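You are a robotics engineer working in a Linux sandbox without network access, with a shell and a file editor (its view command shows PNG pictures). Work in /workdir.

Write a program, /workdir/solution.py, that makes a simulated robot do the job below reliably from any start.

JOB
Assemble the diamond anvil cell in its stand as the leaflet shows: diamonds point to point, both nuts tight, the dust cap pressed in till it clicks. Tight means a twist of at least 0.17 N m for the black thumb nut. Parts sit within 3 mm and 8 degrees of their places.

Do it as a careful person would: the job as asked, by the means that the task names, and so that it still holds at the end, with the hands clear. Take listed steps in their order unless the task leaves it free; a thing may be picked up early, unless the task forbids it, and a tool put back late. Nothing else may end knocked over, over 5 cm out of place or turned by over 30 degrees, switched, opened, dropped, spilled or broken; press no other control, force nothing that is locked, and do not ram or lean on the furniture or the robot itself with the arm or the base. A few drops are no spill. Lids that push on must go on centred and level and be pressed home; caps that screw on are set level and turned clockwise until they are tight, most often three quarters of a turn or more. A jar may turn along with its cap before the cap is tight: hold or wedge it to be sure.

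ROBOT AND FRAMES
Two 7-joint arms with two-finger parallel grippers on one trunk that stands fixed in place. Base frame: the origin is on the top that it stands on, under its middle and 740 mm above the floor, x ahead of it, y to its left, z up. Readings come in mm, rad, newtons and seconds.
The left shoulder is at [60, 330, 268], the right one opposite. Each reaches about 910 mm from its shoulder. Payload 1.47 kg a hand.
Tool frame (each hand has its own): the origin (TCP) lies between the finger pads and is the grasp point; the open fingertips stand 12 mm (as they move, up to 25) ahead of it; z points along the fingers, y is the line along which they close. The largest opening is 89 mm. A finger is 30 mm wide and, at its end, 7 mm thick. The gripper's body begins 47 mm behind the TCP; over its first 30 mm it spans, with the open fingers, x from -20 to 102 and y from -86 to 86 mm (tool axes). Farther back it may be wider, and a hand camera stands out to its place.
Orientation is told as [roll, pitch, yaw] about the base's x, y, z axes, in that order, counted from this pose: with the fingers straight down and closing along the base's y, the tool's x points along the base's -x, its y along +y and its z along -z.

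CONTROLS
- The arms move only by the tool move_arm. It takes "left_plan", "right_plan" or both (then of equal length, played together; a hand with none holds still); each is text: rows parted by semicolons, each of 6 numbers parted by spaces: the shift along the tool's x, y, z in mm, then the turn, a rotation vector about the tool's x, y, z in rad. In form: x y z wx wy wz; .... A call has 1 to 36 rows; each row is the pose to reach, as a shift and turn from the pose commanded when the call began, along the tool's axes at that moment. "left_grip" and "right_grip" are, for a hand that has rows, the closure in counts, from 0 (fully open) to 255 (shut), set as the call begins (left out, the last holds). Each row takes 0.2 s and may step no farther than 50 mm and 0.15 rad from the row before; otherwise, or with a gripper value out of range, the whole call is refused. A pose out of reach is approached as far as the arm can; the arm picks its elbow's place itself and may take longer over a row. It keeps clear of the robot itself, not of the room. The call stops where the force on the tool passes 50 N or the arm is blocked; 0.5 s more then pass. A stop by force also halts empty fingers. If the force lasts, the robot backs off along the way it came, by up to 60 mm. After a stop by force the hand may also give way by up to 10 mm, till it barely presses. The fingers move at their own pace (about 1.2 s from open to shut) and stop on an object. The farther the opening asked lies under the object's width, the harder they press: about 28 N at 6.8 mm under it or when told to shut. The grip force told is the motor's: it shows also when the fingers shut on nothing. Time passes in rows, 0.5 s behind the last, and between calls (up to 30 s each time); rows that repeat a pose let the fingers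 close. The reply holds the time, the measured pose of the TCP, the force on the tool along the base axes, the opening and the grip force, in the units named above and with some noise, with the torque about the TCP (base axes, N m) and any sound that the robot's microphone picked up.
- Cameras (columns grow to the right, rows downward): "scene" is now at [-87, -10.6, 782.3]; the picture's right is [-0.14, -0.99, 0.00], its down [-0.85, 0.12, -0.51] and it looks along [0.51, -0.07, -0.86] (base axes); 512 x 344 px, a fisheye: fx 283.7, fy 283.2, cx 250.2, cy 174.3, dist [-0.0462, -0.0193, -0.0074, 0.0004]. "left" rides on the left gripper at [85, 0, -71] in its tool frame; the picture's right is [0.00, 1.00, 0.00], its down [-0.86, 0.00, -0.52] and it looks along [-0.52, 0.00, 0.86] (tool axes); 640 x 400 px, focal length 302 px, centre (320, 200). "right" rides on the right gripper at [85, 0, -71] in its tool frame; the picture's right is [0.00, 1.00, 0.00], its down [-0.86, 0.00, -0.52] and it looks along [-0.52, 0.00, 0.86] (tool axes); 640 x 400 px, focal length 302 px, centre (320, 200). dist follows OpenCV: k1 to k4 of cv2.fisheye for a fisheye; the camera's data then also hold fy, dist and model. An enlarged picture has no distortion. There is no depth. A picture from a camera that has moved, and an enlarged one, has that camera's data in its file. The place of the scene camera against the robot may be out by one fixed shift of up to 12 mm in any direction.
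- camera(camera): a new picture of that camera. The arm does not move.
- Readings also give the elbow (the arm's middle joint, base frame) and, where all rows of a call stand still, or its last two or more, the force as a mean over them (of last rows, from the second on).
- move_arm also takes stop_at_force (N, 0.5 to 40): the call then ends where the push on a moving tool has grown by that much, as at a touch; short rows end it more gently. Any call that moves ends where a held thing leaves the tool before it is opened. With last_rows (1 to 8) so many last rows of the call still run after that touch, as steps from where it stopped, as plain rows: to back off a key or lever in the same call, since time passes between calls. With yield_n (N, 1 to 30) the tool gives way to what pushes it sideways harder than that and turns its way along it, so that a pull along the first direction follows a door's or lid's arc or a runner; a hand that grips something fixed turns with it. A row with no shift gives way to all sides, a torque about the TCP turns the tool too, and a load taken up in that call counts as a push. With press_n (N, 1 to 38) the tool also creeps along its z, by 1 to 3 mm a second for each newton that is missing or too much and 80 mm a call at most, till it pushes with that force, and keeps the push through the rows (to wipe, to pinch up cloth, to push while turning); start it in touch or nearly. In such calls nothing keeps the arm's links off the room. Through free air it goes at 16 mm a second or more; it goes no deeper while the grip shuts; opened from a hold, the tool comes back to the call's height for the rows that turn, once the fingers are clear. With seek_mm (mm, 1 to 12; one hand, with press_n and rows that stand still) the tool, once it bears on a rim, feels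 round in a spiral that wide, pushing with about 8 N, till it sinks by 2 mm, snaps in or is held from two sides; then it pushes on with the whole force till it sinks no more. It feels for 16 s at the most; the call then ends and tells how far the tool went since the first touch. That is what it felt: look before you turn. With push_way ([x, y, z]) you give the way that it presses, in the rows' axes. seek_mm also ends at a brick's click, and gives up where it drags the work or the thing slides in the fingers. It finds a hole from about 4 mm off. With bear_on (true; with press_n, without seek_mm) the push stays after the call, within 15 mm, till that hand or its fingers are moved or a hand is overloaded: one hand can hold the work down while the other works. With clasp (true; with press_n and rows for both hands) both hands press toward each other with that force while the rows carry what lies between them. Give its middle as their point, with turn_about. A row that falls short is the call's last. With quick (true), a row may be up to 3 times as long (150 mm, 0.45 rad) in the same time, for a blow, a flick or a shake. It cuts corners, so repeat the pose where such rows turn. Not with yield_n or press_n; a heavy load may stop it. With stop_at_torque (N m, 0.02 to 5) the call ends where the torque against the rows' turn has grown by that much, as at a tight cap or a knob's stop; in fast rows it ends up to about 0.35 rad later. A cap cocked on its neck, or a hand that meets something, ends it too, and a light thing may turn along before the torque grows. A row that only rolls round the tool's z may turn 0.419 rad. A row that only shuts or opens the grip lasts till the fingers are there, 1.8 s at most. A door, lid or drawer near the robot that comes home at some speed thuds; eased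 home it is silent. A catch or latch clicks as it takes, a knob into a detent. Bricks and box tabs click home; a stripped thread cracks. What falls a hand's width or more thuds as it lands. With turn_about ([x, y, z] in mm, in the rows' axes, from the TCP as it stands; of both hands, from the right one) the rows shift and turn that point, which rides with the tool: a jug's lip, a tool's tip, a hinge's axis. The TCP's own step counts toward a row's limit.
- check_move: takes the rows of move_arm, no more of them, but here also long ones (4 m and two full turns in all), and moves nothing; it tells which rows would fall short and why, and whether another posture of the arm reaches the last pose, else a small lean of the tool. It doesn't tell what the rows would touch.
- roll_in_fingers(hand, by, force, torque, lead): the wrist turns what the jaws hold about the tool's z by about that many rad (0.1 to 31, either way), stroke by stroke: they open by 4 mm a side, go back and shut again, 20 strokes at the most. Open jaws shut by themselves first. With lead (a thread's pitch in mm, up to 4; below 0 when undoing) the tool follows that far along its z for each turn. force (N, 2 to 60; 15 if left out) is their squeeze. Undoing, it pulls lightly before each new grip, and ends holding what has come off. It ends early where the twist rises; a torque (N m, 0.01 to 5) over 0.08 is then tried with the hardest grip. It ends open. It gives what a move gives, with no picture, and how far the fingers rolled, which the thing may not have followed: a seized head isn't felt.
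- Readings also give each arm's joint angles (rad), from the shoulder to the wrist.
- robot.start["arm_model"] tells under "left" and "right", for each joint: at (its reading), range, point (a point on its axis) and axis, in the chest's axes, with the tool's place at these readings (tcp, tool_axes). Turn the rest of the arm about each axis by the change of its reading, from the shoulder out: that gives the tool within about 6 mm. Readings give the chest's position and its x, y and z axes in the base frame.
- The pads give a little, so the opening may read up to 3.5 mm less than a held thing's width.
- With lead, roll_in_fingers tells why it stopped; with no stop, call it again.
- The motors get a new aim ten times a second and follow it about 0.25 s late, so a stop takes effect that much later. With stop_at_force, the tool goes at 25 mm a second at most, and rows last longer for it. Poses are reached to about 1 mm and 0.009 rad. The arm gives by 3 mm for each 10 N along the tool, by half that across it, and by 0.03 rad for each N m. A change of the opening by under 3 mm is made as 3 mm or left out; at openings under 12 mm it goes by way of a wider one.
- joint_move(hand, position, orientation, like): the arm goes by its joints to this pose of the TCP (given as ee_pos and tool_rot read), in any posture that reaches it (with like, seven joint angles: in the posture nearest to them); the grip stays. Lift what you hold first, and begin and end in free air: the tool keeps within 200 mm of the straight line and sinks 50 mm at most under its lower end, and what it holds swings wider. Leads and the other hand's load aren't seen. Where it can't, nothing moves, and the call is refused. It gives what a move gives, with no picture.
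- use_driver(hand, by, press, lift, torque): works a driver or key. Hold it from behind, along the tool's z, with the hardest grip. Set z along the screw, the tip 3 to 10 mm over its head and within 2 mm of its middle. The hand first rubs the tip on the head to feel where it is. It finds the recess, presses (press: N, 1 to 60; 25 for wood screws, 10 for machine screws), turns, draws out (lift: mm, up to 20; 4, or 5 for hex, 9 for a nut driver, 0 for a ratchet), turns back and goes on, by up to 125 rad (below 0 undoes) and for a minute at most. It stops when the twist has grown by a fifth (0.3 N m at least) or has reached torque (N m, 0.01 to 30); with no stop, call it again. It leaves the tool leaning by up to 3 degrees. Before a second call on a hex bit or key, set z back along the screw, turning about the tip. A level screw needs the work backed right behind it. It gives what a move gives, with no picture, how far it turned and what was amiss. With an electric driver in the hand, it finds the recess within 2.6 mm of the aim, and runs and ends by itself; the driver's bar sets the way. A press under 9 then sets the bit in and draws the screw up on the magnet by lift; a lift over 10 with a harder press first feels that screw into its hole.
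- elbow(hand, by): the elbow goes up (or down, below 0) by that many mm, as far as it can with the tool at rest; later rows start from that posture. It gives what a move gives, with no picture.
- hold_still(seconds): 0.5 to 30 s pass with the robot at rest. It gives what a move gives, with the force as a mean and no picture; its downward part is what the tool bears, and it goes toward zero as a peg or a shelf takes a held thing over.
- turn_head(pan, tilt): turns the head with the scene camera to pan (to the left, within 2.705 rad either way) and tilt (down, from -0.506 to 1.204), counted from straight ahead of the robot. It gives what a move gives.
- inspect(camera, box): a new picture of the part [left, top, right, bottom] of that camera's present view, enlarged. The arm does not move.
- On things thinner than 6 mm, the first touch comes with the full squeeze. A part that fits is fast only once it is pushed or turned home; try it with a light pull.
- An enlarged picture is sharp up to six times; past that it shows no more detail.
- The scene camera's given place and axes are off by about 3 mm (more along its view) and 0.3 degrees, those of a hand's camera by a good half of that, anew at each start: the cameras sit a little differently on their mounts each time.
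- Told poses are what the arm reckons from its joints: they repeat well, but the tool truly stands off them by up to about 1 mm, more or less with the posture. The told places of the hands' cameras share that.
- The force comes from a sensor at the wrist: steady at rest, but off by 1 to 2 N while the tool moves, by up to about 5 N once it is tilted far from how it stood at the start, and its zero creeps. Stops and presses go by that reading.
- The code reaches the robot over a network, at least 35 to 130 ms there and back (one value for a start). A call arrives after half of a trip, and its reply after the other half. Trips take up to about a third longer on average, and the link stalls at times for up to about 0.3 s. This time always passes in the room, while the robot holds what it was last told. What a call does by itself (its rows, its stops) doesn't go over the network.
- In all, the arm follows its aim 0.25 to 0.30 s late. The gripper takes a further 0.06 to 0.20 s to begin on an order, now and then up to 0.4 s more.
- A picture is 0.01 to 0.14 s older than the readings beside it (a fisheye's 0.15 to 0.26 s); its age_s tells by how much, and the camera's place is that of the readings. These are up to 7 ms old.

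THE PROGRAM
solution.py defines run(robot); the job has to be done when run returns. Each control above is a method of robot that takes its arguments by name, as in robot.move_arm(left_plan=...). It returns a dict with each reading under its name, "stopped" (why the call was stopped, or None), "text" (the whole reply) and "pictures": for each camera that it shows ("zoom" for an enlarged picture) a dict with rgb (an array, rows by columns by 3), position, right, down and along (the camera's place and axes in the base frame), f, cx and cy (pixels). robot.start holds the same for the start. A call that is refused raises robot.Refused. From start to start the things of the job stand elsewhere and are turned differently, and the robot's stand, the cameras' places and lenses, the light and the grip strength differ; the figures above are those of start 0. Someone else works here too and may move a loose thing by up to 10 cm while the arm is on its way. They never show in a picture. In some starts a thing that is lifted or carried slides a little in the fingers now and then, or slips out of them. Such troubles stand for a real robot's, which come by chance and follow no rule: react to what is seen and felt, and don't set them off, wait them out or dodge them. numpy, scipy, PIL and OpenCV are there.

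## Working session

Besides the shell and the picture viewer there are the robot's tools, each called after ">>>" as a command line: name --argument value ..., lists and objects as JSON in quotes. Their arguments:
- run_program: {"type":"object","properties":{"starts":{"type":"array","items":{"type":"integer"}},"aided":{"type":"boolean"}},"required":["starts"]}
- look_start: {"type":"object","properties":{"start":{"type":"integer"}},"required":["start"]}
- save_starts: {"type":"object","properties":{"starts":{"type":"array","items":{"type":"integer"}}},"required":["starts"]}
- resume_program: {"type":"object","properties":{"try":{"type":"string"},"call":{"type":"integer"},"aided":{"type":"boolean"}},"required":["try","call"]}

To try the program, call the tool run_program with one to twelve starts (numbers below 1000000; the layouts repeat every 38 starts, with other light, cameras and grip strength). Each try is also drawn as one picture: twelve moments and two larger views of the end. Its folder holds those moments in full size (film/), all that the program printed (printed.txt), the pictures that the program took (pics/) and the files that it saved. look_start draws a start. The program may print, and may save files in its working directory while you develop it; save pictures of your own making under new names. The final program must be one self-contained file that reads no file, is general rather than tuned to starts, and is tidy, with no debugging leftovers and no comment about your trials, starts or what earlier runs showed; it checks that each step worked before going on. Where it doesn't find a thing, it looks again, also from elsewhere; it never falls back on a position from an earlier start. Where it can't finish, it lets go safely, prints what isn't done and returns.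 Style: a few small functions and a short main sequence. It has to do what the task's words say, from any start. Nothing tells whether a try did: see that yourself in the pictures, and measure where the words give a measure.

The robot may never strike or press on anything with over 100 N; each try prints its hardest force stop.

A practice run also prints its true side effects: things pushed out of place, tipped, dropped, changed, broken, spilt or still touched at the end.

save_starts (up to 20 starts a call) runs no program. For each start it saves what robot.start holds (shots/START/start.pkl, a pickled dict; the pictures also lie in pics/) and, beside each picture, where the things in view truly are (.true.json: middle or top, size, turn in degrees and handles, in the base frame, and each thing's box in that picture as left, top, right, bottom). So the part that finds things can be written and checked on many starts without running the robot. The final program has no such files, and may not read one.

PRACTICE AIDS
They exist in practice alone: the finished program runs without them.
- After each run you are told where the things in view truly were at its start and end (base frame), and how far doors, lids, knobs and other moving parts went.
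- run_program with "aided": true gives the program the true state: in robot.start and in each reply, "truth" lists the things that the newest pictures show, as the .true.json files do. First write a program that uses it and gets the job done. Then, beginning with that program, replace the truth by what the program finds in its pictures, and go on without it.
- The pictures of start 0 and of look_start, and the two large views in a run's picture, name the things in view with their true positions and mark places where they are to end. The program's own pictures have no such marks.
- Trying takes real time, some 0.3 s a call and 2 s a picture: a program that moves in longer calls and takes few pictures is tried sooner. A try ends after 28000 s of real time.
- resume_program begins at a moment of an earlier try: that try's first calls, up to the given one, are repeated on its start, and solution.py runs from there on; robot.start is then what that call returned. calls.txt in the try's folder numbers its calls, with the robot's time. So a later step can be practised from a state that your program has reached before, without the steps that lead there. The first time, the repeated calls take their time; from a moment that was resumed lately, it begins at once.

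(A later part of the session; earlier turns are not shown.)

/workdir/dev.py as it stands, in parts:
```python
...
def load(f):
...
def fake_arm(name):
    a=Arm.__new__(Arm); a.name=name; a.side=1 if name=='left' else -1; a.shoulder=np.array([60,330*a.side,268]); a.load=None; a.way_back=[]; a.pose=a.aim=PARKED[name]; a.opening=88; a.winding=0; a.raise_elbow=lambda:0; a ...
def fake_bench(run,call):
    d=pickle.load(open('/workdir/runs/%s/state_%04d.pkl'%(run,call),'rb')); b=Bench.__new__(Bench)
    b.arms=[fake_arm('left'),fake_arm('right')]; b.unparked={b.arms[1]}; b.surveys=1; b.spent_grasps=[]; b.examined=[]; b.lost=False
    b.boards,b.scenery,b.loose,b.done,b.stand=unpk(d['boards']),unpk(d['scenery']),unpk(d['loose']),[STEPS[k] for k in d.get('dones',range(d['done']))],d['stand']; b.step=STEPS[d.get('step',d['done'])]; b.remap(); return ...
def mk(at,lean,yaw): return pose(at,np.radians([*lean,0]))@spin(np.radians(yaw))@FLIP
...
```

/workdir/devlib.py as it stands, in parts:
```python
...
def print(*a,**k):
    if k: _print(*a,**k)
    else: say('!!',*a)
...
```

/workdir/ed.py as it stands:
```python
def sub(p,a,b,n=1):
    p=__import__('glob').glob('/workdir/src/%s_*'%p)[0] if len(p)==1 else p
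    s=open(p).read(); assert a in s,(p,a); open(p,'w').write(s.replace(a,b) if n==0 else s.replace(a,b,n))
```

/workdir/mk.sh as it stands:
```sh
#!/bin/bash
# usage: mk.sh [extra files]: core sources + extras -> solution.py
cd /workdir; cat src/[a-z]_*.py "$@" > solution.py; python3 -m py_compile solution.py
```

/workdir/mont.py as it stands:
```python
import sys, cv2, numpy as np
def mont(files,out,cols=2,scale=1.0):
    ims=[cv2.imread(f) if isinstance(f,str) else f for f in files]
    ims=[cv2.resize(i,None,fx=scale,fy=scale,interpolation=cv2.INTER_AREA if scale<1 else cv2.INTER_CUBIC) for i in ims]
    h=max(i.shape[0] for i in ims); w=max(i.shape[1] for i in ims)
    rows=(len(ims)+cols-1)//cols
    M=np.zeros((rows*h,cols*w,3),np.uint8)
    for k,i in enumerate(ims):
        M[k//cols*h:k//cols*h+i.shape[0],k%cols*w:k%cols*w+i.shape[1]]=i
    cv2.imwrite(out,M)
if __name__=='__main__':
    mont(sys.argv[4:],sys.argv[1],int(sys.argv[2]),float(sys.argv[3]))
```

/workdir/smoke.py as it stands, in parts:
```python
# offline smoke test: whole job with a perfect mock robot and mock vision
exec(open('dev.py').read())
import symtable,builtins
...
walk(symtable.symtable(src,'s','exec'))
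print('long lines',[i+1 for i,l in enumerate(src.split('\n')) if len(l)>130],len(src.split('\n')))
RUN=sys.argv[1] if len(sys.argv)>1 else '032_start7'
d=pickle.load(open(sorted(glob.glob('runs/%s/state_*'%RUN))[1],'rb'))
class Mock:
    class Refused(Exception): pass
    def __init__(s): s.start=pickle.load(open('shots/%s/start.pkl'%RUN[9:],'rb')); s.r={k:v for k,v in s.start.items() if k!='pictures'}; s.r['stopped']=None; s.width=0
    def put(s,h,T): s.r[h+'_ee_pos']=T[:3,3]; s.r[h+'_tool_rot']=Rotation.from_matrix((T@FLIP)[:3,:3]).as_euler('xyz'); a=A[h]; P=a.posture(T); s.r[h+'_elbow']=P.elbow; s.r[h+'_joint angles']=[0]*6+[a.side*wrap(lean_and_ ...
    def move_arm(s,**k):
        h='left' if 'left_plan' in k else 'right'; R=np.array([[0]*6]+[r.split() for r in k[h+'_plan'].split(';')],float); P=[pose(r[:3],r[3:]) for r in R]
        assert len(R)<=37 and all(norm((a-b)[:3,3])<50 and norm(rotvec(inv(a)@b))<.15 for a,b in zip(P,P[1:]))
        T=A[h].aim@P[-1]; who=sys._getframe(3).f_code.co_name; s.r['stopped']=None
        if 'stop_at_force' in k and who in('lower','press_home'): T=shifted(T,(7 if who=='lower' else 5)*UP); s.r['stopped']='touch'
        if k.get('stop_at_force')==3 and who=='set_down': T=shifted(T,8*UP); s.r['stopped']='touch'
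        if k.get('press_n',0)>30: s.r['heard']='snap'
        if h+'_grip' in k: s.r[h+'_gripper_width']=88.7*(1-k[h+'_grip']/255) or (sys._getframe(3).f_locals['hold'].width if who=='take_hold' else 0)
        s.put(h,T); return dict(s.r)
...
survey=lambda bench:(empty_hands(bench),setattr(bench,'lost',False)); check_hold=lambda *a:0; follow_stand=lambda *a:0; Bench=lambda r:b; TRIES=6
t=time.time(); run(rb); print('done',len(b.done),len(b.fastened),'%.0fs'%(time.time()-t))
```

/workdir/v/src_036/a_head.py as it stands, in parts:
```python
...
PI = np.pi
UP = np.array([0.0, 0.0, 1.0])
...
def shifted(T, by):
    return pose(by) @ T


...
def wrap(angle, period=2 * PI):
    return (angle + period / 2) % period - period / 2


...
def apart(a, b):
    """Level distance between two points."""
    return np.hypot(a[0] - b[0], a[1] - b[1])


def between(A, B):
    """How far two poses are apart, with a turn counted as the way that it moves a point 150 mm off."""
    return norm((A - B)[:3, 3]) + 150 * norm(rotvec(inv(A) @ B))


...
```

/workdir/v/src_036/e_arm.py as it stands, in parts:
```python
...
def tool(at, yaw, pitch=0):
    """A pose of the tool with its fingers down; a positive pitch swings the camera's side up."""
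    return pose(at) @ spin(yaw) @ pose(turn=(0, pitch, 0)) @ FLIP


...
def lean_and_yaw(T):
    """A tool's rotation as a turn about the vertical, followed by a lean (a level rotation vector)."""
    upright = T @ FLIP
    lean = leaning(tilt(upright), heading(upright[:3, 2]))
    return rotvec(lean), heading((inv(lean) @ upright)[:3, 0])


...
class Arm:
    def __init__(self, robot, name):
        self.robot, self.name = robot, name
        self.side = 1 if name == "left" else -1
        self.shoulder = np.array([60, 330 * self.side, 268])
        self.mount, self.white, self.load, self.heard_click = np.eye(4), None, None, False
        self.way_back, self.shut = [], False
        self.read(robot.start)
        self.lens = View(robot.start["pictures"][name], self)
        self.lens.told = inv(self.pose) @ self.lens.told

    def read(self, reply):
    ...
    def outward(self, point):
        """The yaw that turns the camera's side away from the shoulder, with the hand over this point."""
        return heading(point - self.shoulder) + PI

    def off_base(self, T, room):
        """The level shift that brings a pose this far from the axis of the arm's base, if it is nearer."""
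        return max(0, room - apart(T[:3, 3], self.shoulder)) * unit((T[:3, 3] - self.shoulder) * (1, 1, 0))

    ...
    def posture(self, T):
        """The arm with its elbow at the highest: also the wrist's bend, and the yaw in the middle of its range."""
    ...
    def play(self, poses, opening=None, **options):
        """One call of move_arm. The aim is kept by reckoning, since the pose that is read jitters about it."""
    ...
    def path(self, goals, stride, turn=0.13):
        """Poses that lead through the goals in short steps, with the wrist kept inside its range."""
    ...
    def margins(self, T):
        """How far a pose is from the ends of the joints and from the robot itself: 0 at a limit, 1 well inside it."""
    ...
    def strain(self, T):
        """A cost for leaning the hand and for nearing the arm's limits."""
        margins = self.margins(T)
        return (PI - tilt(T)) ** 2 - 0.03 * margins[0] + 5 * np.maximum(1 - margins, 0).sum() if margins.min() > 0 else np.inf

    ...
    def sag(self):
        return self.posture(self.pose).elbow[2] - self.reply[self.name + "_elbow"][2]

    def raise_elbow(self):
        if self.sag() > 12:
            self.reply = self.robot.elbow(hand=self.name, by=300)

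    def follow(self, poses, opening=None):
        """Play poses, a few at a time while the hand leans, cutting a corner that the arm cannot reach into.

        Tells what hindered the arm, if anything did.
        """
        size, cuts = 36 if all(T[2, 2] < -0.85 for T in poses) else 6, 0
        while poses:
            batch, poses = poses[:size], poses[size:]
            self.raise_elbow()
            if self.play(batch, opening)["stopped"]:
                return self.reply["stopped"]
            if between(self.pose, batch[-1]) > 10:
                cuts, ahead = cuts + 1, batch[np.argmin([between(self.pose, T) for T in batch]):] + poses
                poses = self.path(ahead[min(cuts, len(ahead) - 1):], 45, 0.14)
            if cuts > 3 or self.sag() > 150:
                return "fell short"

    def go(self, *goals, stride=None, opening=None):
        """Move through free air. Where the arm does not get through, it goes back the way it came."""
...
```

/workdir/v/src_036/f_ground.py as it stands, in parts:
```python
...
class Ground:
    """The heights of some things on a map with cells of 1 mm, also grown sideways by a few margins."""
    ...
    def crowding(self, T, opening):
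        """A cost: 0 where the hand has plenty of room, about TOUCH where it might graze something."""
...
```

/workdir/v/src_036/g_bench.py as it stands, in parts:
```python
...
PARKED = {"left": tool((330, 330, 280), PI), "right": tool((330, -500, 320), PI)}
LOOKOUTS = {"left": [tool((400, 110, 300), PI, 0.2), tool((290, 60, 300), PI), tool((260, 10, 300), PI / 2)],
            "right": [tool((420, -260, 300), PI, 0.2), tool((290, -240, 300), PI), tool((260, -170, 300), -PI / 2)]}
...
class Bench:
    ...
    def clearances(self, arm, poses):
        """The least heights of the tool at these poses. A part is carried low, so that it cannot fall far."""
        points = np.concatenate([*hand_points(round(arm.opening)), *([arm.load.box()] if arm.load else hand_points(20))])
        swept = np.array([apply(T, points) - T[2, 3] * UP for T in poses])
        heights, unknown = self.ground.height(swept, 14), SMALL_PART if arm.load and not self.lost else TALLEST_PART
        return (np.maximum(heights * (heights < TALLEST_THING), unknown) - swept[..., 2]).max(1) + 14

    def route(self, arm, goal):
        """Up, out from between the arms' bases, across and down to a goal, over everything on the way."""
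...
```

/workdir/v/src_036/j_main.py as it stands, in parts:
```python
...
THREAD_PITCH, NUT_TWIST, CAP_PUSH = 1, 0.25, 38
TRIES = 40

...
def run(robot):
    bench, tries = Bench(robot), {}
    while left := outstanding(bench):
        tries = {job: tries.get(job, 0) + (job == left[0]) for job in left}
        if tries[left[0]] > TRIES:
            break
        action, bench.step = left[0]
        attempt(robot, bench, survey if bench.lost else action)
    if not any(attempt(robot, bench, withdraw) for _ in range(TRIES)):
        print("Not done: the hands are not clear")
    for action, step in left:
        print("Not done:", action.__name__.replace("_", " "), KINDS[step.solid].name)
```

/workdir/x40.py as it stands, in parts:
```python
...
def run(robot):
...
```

```bash
cd /workdir && python3 -c "
import pickle,numpy as np
s=pickle.load(open('shots/7/start.pkl','rb'))
m=s['arm_model']
import pprint; pprint.pprint(m['right'],width=170)
"; ./ev 036_start46 'step 1 ' 24
```

```text
{'at': [1.38282, -0.75538, -1.10985, 2.10679, -0.66514, 1.45962, -2.64592],
 'axis': [[0.0, 0.0, 1.0],
          [-0.9824, 0.1869, 0.0],
          [-0.1282, -0.6734, 0.728],
          [-0.315, 0.7237, 0.614],
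          [0.874, 0.4734, -0.1097],
          [-0.4762, 0.8793, 0.0007],
          [0.0009, 0.0012, -1.0]],
 'point': [[60.0, -330.0, 0.0],
           [60.0, -330.0, 0.0],
           [22.5, -527.3, 213.4],
           [71.8, -519.4, 229.4],
           [399.8, -396.2, 252.4],
           [399.8, -396.2, 252.4],
           [466.7, -359.9, 155.5]],
 'range': [[-3.05433, 3.05433], [-2.02458, 2.05949], [-3.05433, 3.05433], [-0.05236, 3.15905], [-3.05433, 3.05433], [-1.65806, 3.10669], [-3.05433, 3.05433]],
 'slides': [False, False, False, False, False, False, False],
 'tcp': [466.9, -359.7, 5.7],
 'tool_axes': [[-1.0, -0.0007, -0.0009], [-0.0007, 1.0, 0.0012], [0.0009, 0.0012, -1.0]]}
== step 1 ROCKER call 169
 ex k19 [ 158.9 -283.5 9.5] -> ROCKER [ 158.7 -283.5 9.6] t29 h174 err [-0.3 -0.5 -0.4] true t29
 take_hold right cost 9.3 [ 151.7 -276.1 36.8] lean [-29.4 8.1] yaw -149 hold phi 45 at [12.7 0. 26.2] w22 direct True 2s
 #180 {'sf': 5} [151.7, -275.8, 37.1]  w 28.1 
 insert right cost 7.2 [307.6 -35.5 60.7] lean [-45.1 -3. ] yaw -86 0s
 insert right cost 5.5 [235.9 -89.2 120. ] lean [-0. -0.] yaw -86 0s
 in hand k20 [ 0.3 0.4 -0.4] [ 0.1 0.1 -0.1] err [-0.1 0.3 -0.6] true t45 ROCKER:58/0.84
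 stand k21 [-0.6 0.6 0. ] -0.01
 insert right cost 7.2 [306.5 -35.4 60.7] lean [-45.1 -3.1] yaw -86 0s
 #194 {'sf': 4} [306.4, -35.1, 60.5]  w 21.4 {'touch'}
== step 1 ROCKER call 196
 ex k22 [307.4 -44.5 32.8] -> None
!! brass rocker: it is not in sight
-- survey ROCKER call 204
look round k23
 ex k24 [307.9 -45.2 37. ] -> None
 ex k25 [322 -34 38] -> ROCKER [322.4 -34.6 37.3] t5 h-151 err [0.4 0.4 0.3] true t5
== step 1 ROCKER call 231
 ex k26 [322.4 -34.6 37.3] -> ROCKER [322.6 -34.7 37.4] t4 h-154 err [0.6 0.3 0.4] true t5
 take_hold right cost 1.8 [322.6 -34.7 62.9] lean [0. 0.] yaw 161 hold phi 0 at [ 0. 0. 25.5] w22 direct True 1s
 #241 {'sf': 5} [322.4, -34.7, 63.2]  w 28.1 
 #243 {'sf': 4} [322.3, -34.6, 87.9]  w 21.8 
 insert right cost 0.4 [307.7 -45.2 58.9] lean [-0. 0.1] yaw -176 0s
 insert right cost 3.5 [264.2 27.2 120. ] lean [0. 0.] yaw -176 0s
```

```bash
cd /workdir && export OMP_NUM_THREADS=1 OPENBLAS_NUM_THREADS=1 && cat > t44.py <<'E'
from dev import *
b=fake_bench('036_start40',194); rng=np.random.default_rng(0); N=0; bad=np.zeros(6,int); worst=[]
while N<400:
    a=b.arms[rng.integers(2)]; at=(rng.uniform(50,420),rng.uniform(-430,260),rng.uniform(25,60))
    if apart(at,a.shoulder)>430: continue
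    l=rng.uniform(0,65); h=rng.uniform(0,2*PI); T=mk(at,(l*np.cos(h),l*np.sin(h)),rng.uniform(-180,180))
    if a.strain(T)>8 or Ground.crowding(b.ground,shifted(T,20*UP),24)>20: continue
    N+=1; a.pose=a.aim=T; a.opening=24; a.winding=wrap(lean_and_yaw(T)[1]-a.posture(T).easy_yaw)
    for g in PARKED[a.name],LOOKOUTS[a.name][0]:
        P=a.path(b.route(a,g),40); M=np.array([a.margins(Q) for Q in P]); m=M.min(0); bad+=m<-.1
        yaws=np.unwrap([lean_and_yaw(Q)[1] for Q in P if Q[0,3]<259]or[0])
        if m.min()<-.1 or np.ptp(yaws)>2: worst.append((m.min(),a.name,np.round(at),np.degrees(lean_and_yaw(T)[0][:2]).round(),round(a.winding,1),m.round(1),P[M.min(1).argmin()][:3,3].round(),round(np.ptp(yaws),1)))
print(N,bad,len(worst))
for w in sorted(worst,key=lambda w:w[0])[:int(sys.argv[1])]: print(*w[1:])
E
python3 t44.py 6
python3 - <<'E'
from ed import sub
sub('g','''        """Up, out from between the arms' bases, across and down to a goal, over everything on the way."""''','''        """Up, out from between the arms' bases, across with the hand upright and down, over everything on the way."""''')
sub('g','''            return T, shifted(T, (max(0, 260 - T[0, 3]) * (between(arm.aim, goal) > 150), 0, 0))''','''            return T, tool((max(T[0, 3], 260), *T[1:3, 3]), lean_and_yaw(T)[1]) if between(arm.aim, goal) > 150 else T''')
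E
python3 t44.py 30
```

```text
400 [53 26  0 36  0  0] 88
left [ 56. 195.  45.] [-27. -42.] 2.7 [ -0.4 -13.3   2.4  -2.5   7.7   7.9] [150. 195. 139.] 6.3
left [ 56. 195.  45.] [-27. -42.] 2.7 [ -0.3 -13.3   2.4  -2.5   7.4   6.2] [150. 195. 139.] 6.3
right [  54. -147.   33.] [ 21. -33.] 1.5 [-0.4 -1.3  2.3 -2.   6.3  6.4] [ 191. -147.  145.] 6.3
right [  54. -147.   33.] [ 21. -33.] 1.5 [-0.4 -1.3  2.3 -2.   6.3  7.1] [ 191. -147.  145.] 6.3
left [ 95. 215.  32.] [ -8. -57.] 2.1 [-0.3 -2.   2.4 -2.   7.5  7.9] [284. 251. 144.] 6.2
right [113. -78.  56.] [ 39. -36.] 2.6 [-0.3 -1.9  1.8 -1.4  7.9  6.4] [ 271. -143.  145.] 0.0
400 [74 20  0 32  0  0] 124
left [ 56. 195.  45.] [-27. -42.] 2.7 [-0.5 -3.1  3.2 -1.5  7.3  7.9] [152. 195. 142.] 10.1
left [ 56. 195.  45.] [-27. -42.] 2.7 [-0.5 -3.1  3.2 -1.5  7.3  5.2] [152. 195. 142.] 10.1
right [248.  56.  59.] [ 54. -27.] -1.7 [ 4.4 -1.9  1.2  3.2  2.2  5.9] [253.  56. 159.] 5.7
right [248.  56.  59.] [ 54. -27.] -1.7 [ 4.4 -1.8  1.3  1.4  2.2  6.4] [253.  56. 154.] 5.7
left [212. 146.  36.] [-39. -10.] -0.9 [ 6.   0.3  3.8 -1.7  9.4  7.9] [212. 146. 143.] 0.0
left [212. 146.  36.] [-39. -10.] -0.9 [ 6.   0.3  3.8 -1.7  9.3  5.2] [212. 146. 143.] 0.0
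right [ 388. -324.   34.] [ -0. -42.] -2.8 [ 0.5 -1.7  3.1  0.8 11.9  6.4] [ 388. -324.  143.] 0.0
right [ 388. -324.   34.] [ -0. -42.] -2.8 [ 0.5 -1.7  3.6  0.8 11.9  5.9] [ 388. -324.  143.] 0.0
left [366.  79.  58.] [-32. -45.] 0.8 [-0.3 -1.5  3.6  2.   6.4  7.5] [366.  79. 144.] 0.0
left [366.  79.  58.] [-32. -45.] 0.8 [-0.3 -1.5  3.6  2.7  6.4  5.2] [366.  79. 144.] 0.0
left [ 95. 215.  32.] [ -8. -57.] 2.1 [-0.4 -0.2  2.4 -1.4  7.4  7.9] [152. 213. 144.] 9.9
left [ 95. 215.  32.] [ -8. -57.] 2.1 [-0.4 -0.2  2.4 -1.4  7.4  5.2] [152. 213. 144.] 9.9
right [273. -82.  55.] [ 35. -23.] -0.1 [ 0.  -1.4  2.5  0.9  7.9  6.4] [273. -82. 149.] 0.0
right [273. -82.  55.] [ 35. -23.] -0.1 [ 0.  -1.4  2.5  0.9  7.9  5.9] [273. -82. 149.] 0.0
right [113. -78.  56.] [ 39. -36.] 2.6 [ 0.3  0.5  2.5 -1.3  7.8  6.4] [113. -78. 145.] 0.0
right [113. -78.  56.] [ 39. -36.] 2.6 [ 0.3  0.5  2.5 -1.3  7.8  5.9] [113. -78. 145.] 0.0
right [  54. -147.   33.] [ 21. -33.] 1.5 [-0.4  2.4  2.3 -1.2  6.1  6.4] [ 123. -147.  145.] 6.3
right [  54. -147.   33.] [ 21. -33.] 1.5 [-0.4  2.4  2.3 -1.2  6.1  5.9] [ 123. -147.  145.] 6.3
right [390. -69.  28.] [ 20. -38.] -1.6 [-0.5 -1.2  3.1  2.5  6.4  6.4] [390. -69. 145.] 0.0
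right [390. -69.  28.] [ 20. -38.] -1.6 [-0.5 -1.2  4.3  3.2  6.4  5.9] [390. -69. 145.] 0.0
left [268. 224.  43.] [-40. -19.] 0.7 [ 1.2  2.1  3.6 -1.1 10.9  7.9] [268. 224. 154.] 0.0
left [268. 224.  43.] [-40. -19.] 0.7 [ 1.2  2.1  3.6 -1.1  9.3  5.2] [268. 224. 154.] 0.0
right [ 234. -356.   29.] [-50. -31.] 2.6 [-0.4  3.3  2.8 -1.1  9.5  6.4] [ 245. -356.  145.] 6.2
right [ 234. -356.   29.] [-50. -31.] 2.6 [-0.4  2.9  3.1 -1.1  9.5  5.9] [ 245. -356.  145.] 6.2
left [355.  99.  38.] [-39. -34.] -2.5 [ 1.1 -1.   3.7  2.   8.4  7.9] [355.  99. 144.] 0.0
left [355.  99.  38.] [-39. -34.] -2.5 [ 1.1 -1.   3.7  2.5  8.4  5.2] [355.  99. 144.] 0.0
right [ 65. -85.  52.] [30. 15.] -0.4 [ 5.1  0.6  3.  -1.   8.1  6.4] [ 65. -85. 144.] 0.0
right [ 65. -85.  52.] [30. 15.] -0.4 [ 5.1  0.6  3.  -1.   8.1  5.9] [ 65. -85. 144.] 0.0
right [ 101. -160.   39.] [  6. -37.] -0.5 [ 4.8  2.9  2.2 -0.9  6.5  6.4] [ 154. -160.  145.] 0.0
right [ 101. -160.   39.] [  6. -37.] -0.5 [ 4.8  2.7  2.2 -0.9  6.5  5.9] [ 154. -160.  145.] 0.0
```

```bash
cd /workdir && export OMP_NUM_THREADS=1 OPENBLAS_NUM_THREADS=1 && python3 - <<'E'
from ed import sub
sub('e','''    def posture(self, T):''','''    def way_out(self, T):
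        """The poses by which the hand leaves T: off its arm's base, then upright out from between the two bases."""
        T = shifted(T, self.off_base(T, 125))
        at, winding = np.maximum(T[:3, 3], (260, -np.inf, 0)), wrap(lean_and_yaw(T)[1] - self.posture(T).easy_yaw)
        return [T, tool(at, self.outward(at) + np.clip(winding, -2.2, 2.2))]

    def posture(self, T):''')
sub('g','''        """Up, out from between the arms' bases, across with the hand upright and down, over everything on the way."""
        def way_out(T):
            T = shifted(T, arm.off_base(T, 125))
            return T, tool((max(T[0, 3], 260), *T[1:3, 3]), lean_and_yaw(T)[1]) if between(arm.aim, goal) > 150 else T

        if self.ground is None:
            return [goal]
        poses = [way_out(arm.aim)[0], *arm.path([way_out(arm.aim)[1], *way_out(goal)[::-1]], arm.stride)]
''','''        """Up, out, across and down to a goal, over everything on the way."""
        if self.ground is None:
            return [goal]
        out, back = (arm.way_out(T)[:1 + (between(arm.aim, goal) > 150)] for T in (arm.aim, goal))
        poses = [out[0], *arm.path(out[1:] + back[::-1], arm.stride)]
''')
E
python3 t44.py 40 | awk 'NR==1||NR%2==0'
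```

```text
400 [44 20  0 32  0  0] 78
left [ 56. 195.  45.] [-27. -42.] 2.7 [-0.4 -3.1  3.2 -1.5  7.3  7.9] [152. 195. 143.] 9.4
right [248.  56.  59.] [ 54. -27.] -1.7 [-0.2 -1.8  1.7  1.4  3.3  6.4] [254.  56. 145.] 2.8
right [ 388. -324.   34.] [ -0. -42.] -2.8 [ 0.5 -1.7  3.1  0.7 11.9  6.4] [ 388. -324.  143.] 0.0
left [212. 146.  36.] [-39. -10.] -0.9 [ 7.   0.3  3.8 -1.7  6.7  7.9] [212. 146. 143.] 2.0
left [366.  79.  58.] [-32. -45.] 0.8 [-0.4 -1.5  3.7  2.   6.4  7.5] [366.  79. 144.] 0.0
left [ 95. 215.  32.] [ -8. -57.] 2.1 [-0.4 -0.2  2.4 -1.4  7.4  7.9] [152. 213. 145.] 9.0
right [113. -78.  56.] [ 39. -36.] 2.6 [ 0.3  0.5  2.5 -1.4  4.8  6.4] [125. -78. 145.] 3.1
right [273. -82.  55.] [ 35. -23.] -0.1 [ 4.7 -1.4  2.5  0.9  7.   6.4] [273. -82. 149.] 0.0
right [  54. -147.   33.] [ 21. -33.] 1.5 [-0.4  2.4  2.3 -1.3  6.1  6.4] [ 107. -147.  145.] 6.9
right [390. -69.  28.] [ 20. -38.] -1.6 [-0.4 -1.2  3.1  2.5  6.4  6.4] [390. -69. 144.] 0.0
left [268. 224.  43.] [-40. -19.] 0.7 [ 4.7  2.1  3.6 -1.1 10.9  7.9] [268. 224. 154.] 0.0
right [ 234. -356.   29.] [-50. -31.] 2.6 [-0.4  3.2  2.8 -1.1  9.5  6.4] [ 245. -356.  145.] 6.2
left [355.  99.  38.] [-39. -34.] -2.5 [-0.1 -1.   3.7  2.   6.8  7.9] [355.  99. 143.] 0.0
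right [ 65. -85.  52.] [30. 15.] -0.4 [ 5.6  0.6  3.  -1.   7.4  6.4] [ 65. -85. 144.] 1.0
right [ 101. -160.   39.] [  6. -37.] -0.5 [ 8.1  2.9  2.2 -0.9  6.1  6.4] [ 148. -160.  145.] 1.9
left [128.  75.  44.] [-41.  12.] 2.0 [-0.3  1.   2.9 -0.8  7.8  7.9] [128.  75. 143.] 1.6
right [ 196. -312.   59.] [-40. -18.] -1.8 [ 3.9  3.4  2.8 -0.6  9.4  6.4] [ 226. -312.  145.] 1.4
right [ 349. -327.   41.] [-22. -21.] 2.7 [-0.5  0.9  3.1  1.  11.   6.4] [ 349. -327.  143.] 0.0
left [326.  95.  57.] [-61. -20.] 3.0 [-0.5  0.6  4.1  1.6  7.4  7.9] [326.  95. 145.] 0.0
left [316.  12.  51.] [-22. -37.] 1.6 [-0.4 -0.2  3.4  2.   4.3  7.2] [316.  12. 118.] 0.0
```

```bash
cd /workdir && export OMP_NUM_THREADS=1 OPENBLAS_NUM_THREADS=1 && python3 - <<'E'
from ed import sub
sub('e','''        """Whether the arm gets through these poses with its elbow up, leaving out one row on the way at most."""
        poses = self.path(goals, 40)
        if min(self.margins(T).min() for T in poses) < min(0, self.margins(self.aim).min()) - 0.1:
            return False
        self.raise_elbow()
        poses = poses[::-1 - len(poses) // 36][::-1]
''','''        """Whether the arm gets through these poses and away again with its elbow up, leaving out one row at most."""
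        away = self.way_out(shifted(goals[-1], max(0, 145 - goals[-1][2, 3]) * UP))
        if min(self.margins(T).min() for T in self.path([*goals, *away], 40)) < min(0, self.margins(self.aim).min()) - 0.1:
            return False
        self.raise_elbow()
        poses = self.path(goals, 40)
        poses = poses[::-1 - len(poses) // 36][::-1]
''')
sub('e','''        size, cuts = 36 if all(T[2, 2] < -0.85 for T in poses) else 6, 0
        while poses:
            batch, poses = poses[:size], poses[size:]
''','''        cuts, sag = 0, self.sag()
        while poses:
            size = 36 if all(T[2, 2] < -0.85 for T in poses) else 6
            batch, poses = poses[:size], poses[size:]
''')
sub('e','''            if cuts > 3 or self.sag() > 150:''','''            if cuts > 3 or poses and self.sag() > max(sag, 150):''')
sub('g','''        """Take a hand to a goal; where that is cramped, it comes down slowly."""''','''        """Take a hand to a goal. It rises before its fingers spread; where the goal is cramped, it comes down slowly."""''')
sub('g','''        arm.go(*route[:-1] if cramped else route, opening=opening)
''','''        if (opening or 0) > arm.opening + 3:
            arm.go(route[0])
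        arm.go(*route[:-1] if cramped else route, opening=opening)
''')
sub('h','STEPS[1:5]','STEPS[:5]')
E
ls -d shots/* | tr '\n' ' '; for r in 032_start7 032_start13 ; do python3 smoke.py $r & done; wait; ls -d runs/03[256]_start* | tr '\n' ' '
```

```text
shots/0 shots/1 shots/10 shots/11 shots/12 shots/13 shots/14 shots/15 shots/16 shots/17 shots/18 shots/19 shots/2 shots/3 shots/4 shots/5 shots/6 shots/7 shots/8 shots/9 long lines [] 1516
done 13 3 44s
long lines [] 1516
done 13 3 44s
runs/032_start10 runs/032_start12 runs/032_start13 runs/032_start14 runs/032_start15 runs/032_start16 runs/032_start17 runs/032_start3 runs/032_start4 runs/032_start6 runs/032_start7 runs/032_start9 runs/035_start20 runs/035_start21 runs/035_start22 runs/035_start23 runs/035_start24 runs/035_start25 runs/035_start26 runs/035_start27 runs/035_start38 runs/035_start51 runs/035_start56 runs/035_start57 runs/036_start22 runs/036_start39 runs/036_start40 runs/036_start43 runs/036_start45 runs/036_start46 runs/036_start49 runs/036_start55 runs/036_start59 runs/036_start62 runs/036_start64 runs/036_start65 
```

```bash
cd /workdir && export OMP_NUM_THREADS=1 OPENBLAS_NUM_THREADS=1 && python3 - <<'E'
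s=open('smoke.py').read()
s=s.replace("'shots/%s/start.pkl'%RUN[9:]","'shots/%d/start.pkl'%(int(RUN[9:])%20)")
open('smoke.py','w').write(s)
s=s.replace("exec(open('dev.py').read())","import os; exec(open('dev.py').read().replace('/workdir/src',os.environ['SRC']))")
s=s.replace("print('long lines'","0 and print('long lines'")
s=s.replace("t=time.time(); run(rb); print('done',","""C=[];_c=type(b).choose
def ch(s,*a):
    o=_c(s,*a); w=sys._getframe(1).f_code.co_name
    if w in('take_hold','set_down'): C.append(round(o.cost))
    return o
type(b).choose=ch; MM=[];_p=Arm.play
def pl(s,poses,*a,**k): MM.extend(s.margins(T) for T in poses); return _p(s,poses,*a,**k)
Arm.play=pl
t=time.time(); run(rb); print(RUN,len(C),sum(C),'rows',len(MM),np.min(MM,0).round(1),'done',""")
open('smoke2.py','w').write(s)
E
L="032_start10 032_start12 032_start14 032_start17 032_start9 035_start21 035_start22 035_start24 036_start40 036_start46 036_start43"
(for r in $L; do SRC=/workdir/v/src_036 python3 smoke2.py $r; done > o1.txt 2>&1 &  for r in $L; do SRC=/workdir/src python3 smoke2.py $r; done > o2.txt 2>&1; wait); cat o1.txt; echo; cat o2.txt
```

```text
studded platen: the fingers did not close on it
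studded platen: it is not in sight
studded platen: it is not in sight
Not done: place studded platen
Not done: place brass rocker
Not done: place diamond anvil
Not done: place copper gasket
Not done: place diamond anvil
Not done: place guide pin
Not done: place guide pin
Not done: place drilled platen
Not done: place spring stack
Not done: place spring stack
Not done: place thumb nut
Not done: place thumb nut
Not done: tighten thumb nut
Not done: tighten thumb nut
Not done: place dust cap
Not done: press home dust cap
032_start10 1 0 rows 117 [0.4 1.1 3.1 2.  7.3 2.7] done 0 0 1s
studded platen: the fingers did not close on it
studded platen: it is not in sight
studded platen: it is not in sight
Not done: place studded platen
Not done: place brass rocker
Not done: place diamond anvil
Not done: place copper gasket
Not done: place diamond anvil
Not done: place guide pin
Not done: place guide pin
Not done: place drilled platen
Not done: place spring stack
Not done: place spring stack
Not done: place thumb nut
Not done: place thumb nut
Not done: tighten thumb nut
Not done: tighten thumb nut
Not done: place dust cap
Not done: press home dust cap
032_start12 1 0 rows 108 [0.5 0.9 3.1 2.  7.  4.7] done 0 0 1s
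studded platen: the fingers did not close on it
studded platen: it is not in sight
studded platen: it is not in sight
Not done: place studded platen
Not done: place brass rocker
Not done: place diamond anvil
Not done: place copper gasket
Not done: place diamond anvil
Not done: place guide pin
Not done: place guide pin
Not done: place drilled platen
Not done: place spring stack
Not done: place spring stack
Not done: place thumb nut
Not done: place thumb nut
Not done: tighten thumb nut
Not done: tighten thumb nut
Not done: place dust cap
Not done: press home dust cap
032_start14 1 0 rows 134 [1.9 1.3 3.1 2.  4.8 3.7] done 0 0 1s
studded platen: the fingers did not close on it
studded platen: it is not in sight
studded platen: it is not in sight
Not done: place studded platen
Not done: place brass rocker
Not done: place diamond anvil
Not done: place copper gasket
Not done: place diamond anvil
Not done: place guide pin
Not done: place guide pin
Not done: place drilled platen
Not done: place spring stack
Not done: place spring stack
Not done: place thumb nut
Not done: place thumb nut
Not done: tighten thumb nut
Not done: tighten thumb nut
Not done: place dust cap
Not done: press home dust cap
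032_start17 1 -1 rows 112 [0.6 1.2 3.1 2.  5.9 3.4] done 0 0 1s
studded platen: the fingers did not close on it
studded platen: it is not in sight
studded platen: it is not in sight
Not done: place studded platen
Not done: place brass rocker
Not done: place diamond anvil
Not done: place copper gasket
Not done: place diamond anvil
Not done: place guide pin
Not done: place guide pin
Not done: place drilled platen
Not done: place spring stack
Not done: place spring stack
Not done: place thumb nut
Not done: place thumb nut
Not done: tighten thumb nut
Not done: tighten thumb nut
Not done: place dust cap
Not done: press home dust cap
032_start9 1 0 rows 118 [1.1 1.  3.1 0.9 5.4 2.9] done 0 0 1s
studded platen: the fingers did not close on it
studded platen: it is not in sight
studded platen: it is not in sight
Not done: place studded platen
Not done: place brass rocker
Not done: place diamond anvil
Not done: place copper gasket
Not done: place diamond anvil
Not done: place guide pin
Not done: place guide pin
Not done: place drilled platen
Not done: place spring stack
Not done: place spring stack
Not done: place thumb nut
Not done: place thumb nut
Not done: tighten thumb nut
Not done: tighten thumb nut
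Not done: place dust cap
Not done: press home dust cap
035_start21 1 0 rows 107 [0.4 1.1 3.1 2.  5.7 4.5] done 0 0 1s
studded platen: it is not in sight
studded platen: it is not in sight
studded platen: it is not in sight
Not done: place studded platen
Not done: place brass rocker
Not done: place diamond anvil
Not done: place copper gasket
Not done: place diamond anvil
Not done: place guide pin
Not done: place guide pin
Not done: place drilled platen
Not done: place spring stack
Not done: place spring stack
Not done: place thumb nut
Not done: place thumb nut
Not done: tighten thumb nut
Not done: tighten thumb nut
Not done: place dust cap
Not done: press home dust cap
035_start22 0 0 rows 54 [1.6 4.2 3.1 2.  5.  3.6] done 0 0 0s
studded platen: it is not in sight
studded platen: it is not in sight
studded platen: it is not in sight
Not done: place studded platen
Not done: place brass rocker
Not done: place diamond anvil
Not done: place copper gasket
Not done: place diamond anvil
Not done: place guide pin
Not done: place guide pin
Not done: place drilled platen
Not done: place spring stack
Not done: place spring stack
Not done: place thumb nut
Not done: place thumb nut
Not done: tighten thumb nut
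Not done: tighten thumb nut
Not done: place dust cap
Not done: press home dust cap
035_start24 0 0 rows 54 [1.2 4.3 3.1 2.  6.9 2.9] done 0 0 0s
studded platen: the fingers did not close on it
studded platen: it is not in sight
studded platen: it is not in sight
Not done: place studded platen
Not done: place brass rocker
Not done: place diamond anvil
Not done: place copper gasket
Not done: place diamond anvil
Not done: place guide pin
Not done: place guide pin
Not done: place drilled platen
Not done: place spring stack
Not done: place spring stack
Not done: place thumb nut
Not done: place thumb nut
Not done: tighten thumb nut
Not done: tighten thumb nut
Not done: place dust cap
Not done: press home dust cap
036_start40 1 0 rows 132 [0.9 0.9 3.1 1.7 6.1 5.2] done 0 0 1s
studded platen: the fingers did not close on it
studded platen: it is not in sight
studded platen: it is not in sight
Not done: place studded platen
Not done: place brass rocker
Not done: place diamond anvil
Not done: place copper gasket
Not done: place diamond anvil
Not done: place guide pin
Not done: place guide pin
Not done: place drilled platen
Not done: place spring stack
Not done: place spring stack
Not done: place thumb nut
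Not done: place thumb nut
Not done: tighten thumb nut
Not done: tighten thumb nut
Not done: place dust cap
Not done: press home dust cap
036_start46 1 3 rows 98 [0.8 1.7 3.1 2.  7.  3.1] done 0 0 1s
studded platen: the fingers did not close on it
studded platen: it is not in sight
studded platen: it is not in sight
Not done: place studded platen
Not done: place brass rocker
Not done: place diamond anvil
Not done: place copper gasket
Not done: place diamond anvil
Not done: place guide pin
Not done: place guide pin
Not done: place drilled platen
Not done: place spring stack
Not done: place spring stack
Not done: place thumb nut
Not done: place thumb nut
Not done: tighten thumb nut
Not done: tighten thumb nut
Not done: place dust cap
Not done: press home dust cap
036_start43 1 1 rows 106 [0.5 1.2 3.1 2.  6.2 5.6] done 0 0 1s

studded platen: the fingers did not close on it
studded platen: it is not in sight
studded platen: it is not in sight
Not done: place studded platen
Not done: place brass rocker
Not done: place diamond anvil
Not done: place copper gasket
Not done: place diamond anvil
Not done: place guide pin
Not done: place guide pin
Not done: place drilled platen
Not done: place spring stack
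Not done: place spring stack
Not done: place thumb nut
Not done: place thumb nut
Not done: tighten thumb nut
Not done: tighten thumb nut
Not done: place dust cap
Not done: press home dust cap
032_start10 1 0 rows 119 [0.3 1.1 3.1 2.  7.3 2.5] done 0 0 1s
studded platen: the fingers did not close on it
studded platen: it is not in sight
studded platen: it is not in sight
Not done: place studded platen
Not done: place brass rocker
Not done: place diamond anvil
Not done: place copper gasket
Not done: place diamond anvil
Not done: place guide pin
Not done: place guide pin
Not done: place drilled platen
Not done: place spring stack
Not done: place spring stack
Not done: place thumb nut
Not done: place thumb nut
Not done: tighten thumb nut
Not done: tighten thumb nut
Not done: place dust cap
Not done: press home dust cap
032_start12 1 0 rows 110 [0.6 0.9 3.1 2.  7.  4.4] done 0 0 1s
studded platen: the fingers did not close on it
studded platen: it is not in sight
studded platen: it is not in sight
Not done: place studded platen
Not done: place brass rocker
Not done: place diamond anvil
Not done: place copper gasket
Not done: place diamond anvil
Not done: place guide pin
Not done: place guide pin
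Not done: place drilled platen
Not done: place spring stack
Not done: place spring stack
Not done: place thumb nut
Not done: place thumb nut
Not done: tighten thumb nut
Not done: tighten thumb nut
Not done: place dust cap
Not done: press home dust cap
032_start14 1 0 rows 135 [1.9 1.3 3.1 2.  4.8 3.4] done 0 0 1s
studded platen: the fingers did not close on it
studded platen: it is not in sight
studded platen: it is not in sight
Not done: place studded platen
Not done: place brass rocker
Not done: place diamond anvil
Not done: place copper gasket
Not done: place diamond anvil
Not done: place guide pin
Not done: place guide pin
Not done: place drilled platen
Not done: place spring stack
Not done: place spring stack
Not done: place thumb nut
Not done: place thumb nut
Not done: tighten thumb nut
Not done: tighten thumb nut
Not done: place dust cap
Not done: press home dust cap
032_start17 1 -1 rows 114 [0.5 1.2 3.1 2.  5.9 3.1] done 0 0 1s
studded platen: the fingers did not close on it
studded platen: it is not in sight
studded platen: it is not in sight
Not done: place studded platen
Not done: place brass rocker
Not done: place diamond anvil
Not done: place copper gasket
Not done: place diamond anvil
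Not done: place guide pin
Not done: place guide pin
Not done: place drilled platen
Not done: place spring stack
Not done: place spring stack
Not done: place thumb nut
Not done: place thumb nut
Not done: tighten thumb nut
Not done: tighten thumb nut
Not done: place dust cap
Not done: press home dust cap
032_start9 1 0 rows 119 [1.1 1.  3.1 0.9 5.4 2.2] done 0 0 1s
studded platen: the fingers did not close on it
studded platen: it is not in sight
studded platen: it is not in sight
Not done: place studded platen
Not done: place brass rocker
Not done: place diamond anvil
Not done: place copper gasket
Not done: place diamond anvil
Not done: place guide pin
Not done: place guide pin
Not done: place drilled platen
Not done: place spring stack
Not done: place spring stack
Not done: place thumb nut
Not done: place thumb nut
Not done: tighten thumb nut
Not done: tighten thumb nut
Not done: place dust cap
Not done: press home dust cap
035_start21 1 0 rows 111 [0.4 1.1 3.1 2.  5.8 4.3] done 0 0 1s
studded platen: it is not in sight
studded platen: it is not in sight
studded platen: it is not in sight
Not done: place studded platen
Not done: place brass rocker
Not done: place diamond anvil
Not done: place copper gasket
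Not done: place diamond anvil
Not done: place guide pin
Not done: place guide pin
Not done: place drilled platen
Not done: place spring stack
Not done: place spring stack
Not done: place thumb nut
Not done: place thumb nut
Not done: tighten thumb nut
Not done: tighten thumb nut
Not done: place dust cap
Not done: press home dust cap
035_start22 0 0 rows 54 [1.6 4.2 3.1 2.  4.8 3.3] done 0 0 0s
studded platen: it is not in sight
studded platen: it is not in sight
studded platen: it is not in sight
Not done: place studded platen
Not done: place brass rocker
Not done: place diamond anvil
Not done: place copper gasket
Not done: place diamond anvil
Not done: place guide pin
Not done: place guide pin
Not done: place drilled platen
Not done: place spring stack
Not done: place spring stack
Not done: place thumb nut
Not done: place thumb nut
Not done: tighten thumb nut
Not done: tighten thumb nut
Not done: place dust cap
Not done: press home dust cap
035_start24 0 0 rows 54 [1.1 4.3 3.1 2.  6.6 2.6] done 0 0 0s
studded platen: the fingers did not close on it
studded platen: it is not in sight
studded platen: it is not in sight
Not done: place studded platen
Not done: place brass rocker
Not done: place diamond anvil
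Not done: place copper gasket
Not done: place diamond anvil
Not done: place guide pin
Not done: place guide pin
Not done: place drilled platen
Not done: place spring stack
Not done: place spring stack
Not done: place thumb nut
Not done: place thumb nut
Not done: tighten thumb nut
Not done: tighten thumb nut
Not done: place dust cap
Not done: press home dust cap
036_start40 1 0 rows 136 [0.8 0.9 3.1 1.7 6.  4.8] done 0 0 1s
studded platen: the fingers did not close on it
studded platen: it is not in sight
studded platen: it is not in sight
Not done: place studded platen
Not done: place brass rocker
Not done: place diamond anvil
Not done: place copper gasket
Not done: place diamond anvil
Not done: place guide pin
Not done: place guide pin
Not done: place drilled platen
Not done: place spring stack
Not done: place spring stack
Not done: place thumb nut
Not done: place thumb nut
Not done: tighten thumb nut
Not done: tighten thumb nut
Not done: place dust cap
Not done: press home dust cap
036_start46 1 3 rows 100 [0.7 1.7 3.1 2.  7.  2.7] done 0 0 1s
studded platen: the fingers did not close on it
studded platen: it is not in sight
studded platen: it is not in sight
Not done: place studded platen
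Not done: place brass rocker
Not done: place diamond anvil
Not done: place copper gasket
Not done: place diamond anvil
Not done: place guide pin
Not done: place guide pin
Not done: place drilled platen
Not done: place spring stack
Not done: place spring stack
Not done: place thumb nut
Not done: place thumb nut
Not done: tighten thumb nut
Not done: tighten thumb nut
Not done: place dust cap
Not done: press home dust cap
036_start43 1 1 rows 108 [0.6 1.2 3.1 2.  6.3 5.4] done 0 0 1s
```

```bash
cd /workdir && export OMP_NUM_THREADS=1 OPENBLAS_NUM_THREADS=1 && python3 - <<'E'
s=open('smoke2.py').read()
s=s.replace("sys._getframe(3)","sys._getframe(4)")
s=s.replace("d=pickle.load(open(sorted(glob.glob('runs/%s/state_*'%RUN))[1],'rb'))","d=max((pickle.load(open(f,'rb')) for f in sorted(glob.glob('runs/%s/state_*'%RUN))),key=lambda d:len(d['loose']))")
open('smoke2.py','w').write(s)
E
L="032_start10 032_start12 032_start14 032_start17 032_start9 035_start21 036_start22 035_start25 036_start40 036_start46 036_start43"
(for r in $L; do SRC=/workdir/v/src_036 python3 smoke2.py $r | tail -1; done > o1.txt 2>&1 &  for r in $L; do SRC=/workdir/src python3 smoke2.py $r | tail -1; done > o2.txt 2>&1; wait); cat o1.txt | cut -c1-150 | head -20; echo; cat o2.txt | cut -c1-150| head -20
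```

```text
032_start10 15 19 rows 1884 [0.4 0.8 1.9 0.9 3.  2.7] done 13 3 39s
032_start12 17 27 rows 2034 [0.5 0.9 2.1 0.7 1.8 3.9] done 13 3 32s
032_start14 17 37 rows 2001 [1.2 0.9 2.2 0.3 2.4 3.7] done 13 3 47s
032_start17 27 182 rows 2489 [0.3 0.8 0.9 0.6 1.  3. ] done 13 3 59s
032_start9 15 21 rows 1843 [1.1 0.8 2.3 0.6 2.8 2.9] done 13 3 38s
035_start21 21 110 rows 2270 [ 0.4  0.4  1.2 -0.1  2.   2.4] done 13 3 54s
036_start22 15 12 rows 1814 [1.1 0.9 3.  0.8 3.6 3.6] done 13 3 26s
035_start25 17 31 rows 1999 [0.8 0.9 1.6 0.8 3.4 3.5] done 13 3 39s
036_start40 15 26 rows 2136 [0.9 0.7 1.3 0.2 2.7 5.2] done 13 3 37s
036_start46 23 131 rows 2425 [0.  0.7 0.9 0.  1.6 3.1] done 13 3 51s
036_start43 17 48 rows 1902 [0.4 0.5 1.5 0.3 1.  3.2] done 13 3 41s

032_start10 15 19 rows 1936 [0.3 0.8 1.9 0.2 3.  2.5] done 13 3 40s
032_start12 17 27 rows 2085 [0.6 0.9 2.1 0.7 2.4 3.9] done 13 3 34s
032_start14 17 37 rows 2090 [1.2 0.9 2.2 0.2 2.4 3.4] done 13 3 49s
032_start17 27 182 rows 2668 [0.3 0.8 0.9 0.2 1.  3. ] done 13 3 61s
032_start9 15 21 rows 1933 [1.1 0.8 2.3 0.2 2.8 2.2] done 13 3 38s
035_start21 21 110 rows 2449 [ 0.4  0.7  1.2 -0.1  1.8  3.4] done 13 3 55s
036_start22 15 12 rows 1898 [1.1 0.9 3.  0.8 3.6 3.3] done 13 3 27s
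035_start25 17 31 rows 2079 [0.7 0.9 1.2 0.3 3.4 3.2] done 13 3 41s
036_start40 15 26 rows 2172 [0.8 0.7 1.3 0.2 3.  4.8] done 13 3 37s
036_start46 23 131 rows 2665 [0.  0.7 0.9 0.2 1.6 2.7] done 13 3 52s
036_start43 17 48 rows 2045 [0.4 0.5 1.5 0.3 1.  3.2] done 13 3 42s
```

```bash
cd /workdir && export OMP_NUM_THREADS=1 OPENBLAS_NUM_THREADS=1 && python3 - <<'E'
from ed import sub
sub('e','(260, -np.inf, 0)','(275, -np.inf, 0)')
sub('e','self.way_back, self.shut = [], False','self.way_back, self.shut, self.knocks = [], False, 0')
sub('e','''            if self.play(batch, opening)["stopped"]:
                return self.reply["stopped"]
''','''            if stop := self.play(batch, opening)["stopped"]:
                self.knocks += "left the tool" not in stop
                return stop
''')
sub('g','unknown) - swept[..., 2]).max(1) + 14','unknown) - swept[..., 2]).max(1) + 14 + 15 * arm.knocks')
sub('j','TRIES = 40','TRIES, KNOCKS = 40, 4')
sub('j','if tries[left[0]] > TRIES:','if tries[left[0]] > TRIES or sum(arm.knocks for arm in bench.arms) > KNOCKS:')
sub('j','withdraw) for _ in range(TRIES))','withdraw) for _ in range(3))')
sub('dev.py','a.way_back=[];','a.way_back=[]; a.knocks=0;')
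E
grep -ho "stopped in row [0-9]* ([a-z]* hand): [a-z ]*" runs/03[2-6]*/log.txt | sed -E 's/row [0-9]+ \([a-z]+ hand\)//' | sort | uniq -c; grep -h '^!!' runs/03[2-6]*/log.txt | grep -v "Not done" | sed -E 's/^!! [a-z ]+: //; s/row [0-9]+//; s/left hand|right hand|left arm|right arm//g' | cut -c1-90 | sort | uniq -c | sort -rn; python3 smoke.py
```

```text
     26 stopped in : it sank and bears again
     14 stopped in : the arm was blocked 
      2 stopped in : the force on the tool passed its limit at 
     46 stopped in : the held thing left the tool
     78 the  fell short
     59 the stand is not where it was
     54 it is not in sight
     40 the  dropped
     23 the  stopped in  (): the held thing left the tool; the commanded pose is now the measured 
     12 the fingers did not close on it
      7 there is no room for the hand
      7 !! SHIFT
      3 it has moved in the fingers
      3 it does not go into its seat
      1 the pictures of the stand do not agree
      1 the  stopped in  (): the force on the tool passed its limit at 54 N (the readings are from
      1 the  stopped in  (): the arm was blocked (forearm on something outside); the commanded pos
long lines [] 1517
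done 13 3 45s
```

```bash
cd /workdir && ./mk.sh devlib.py && cp -r src v/src_038
```

```text
(no output)
```

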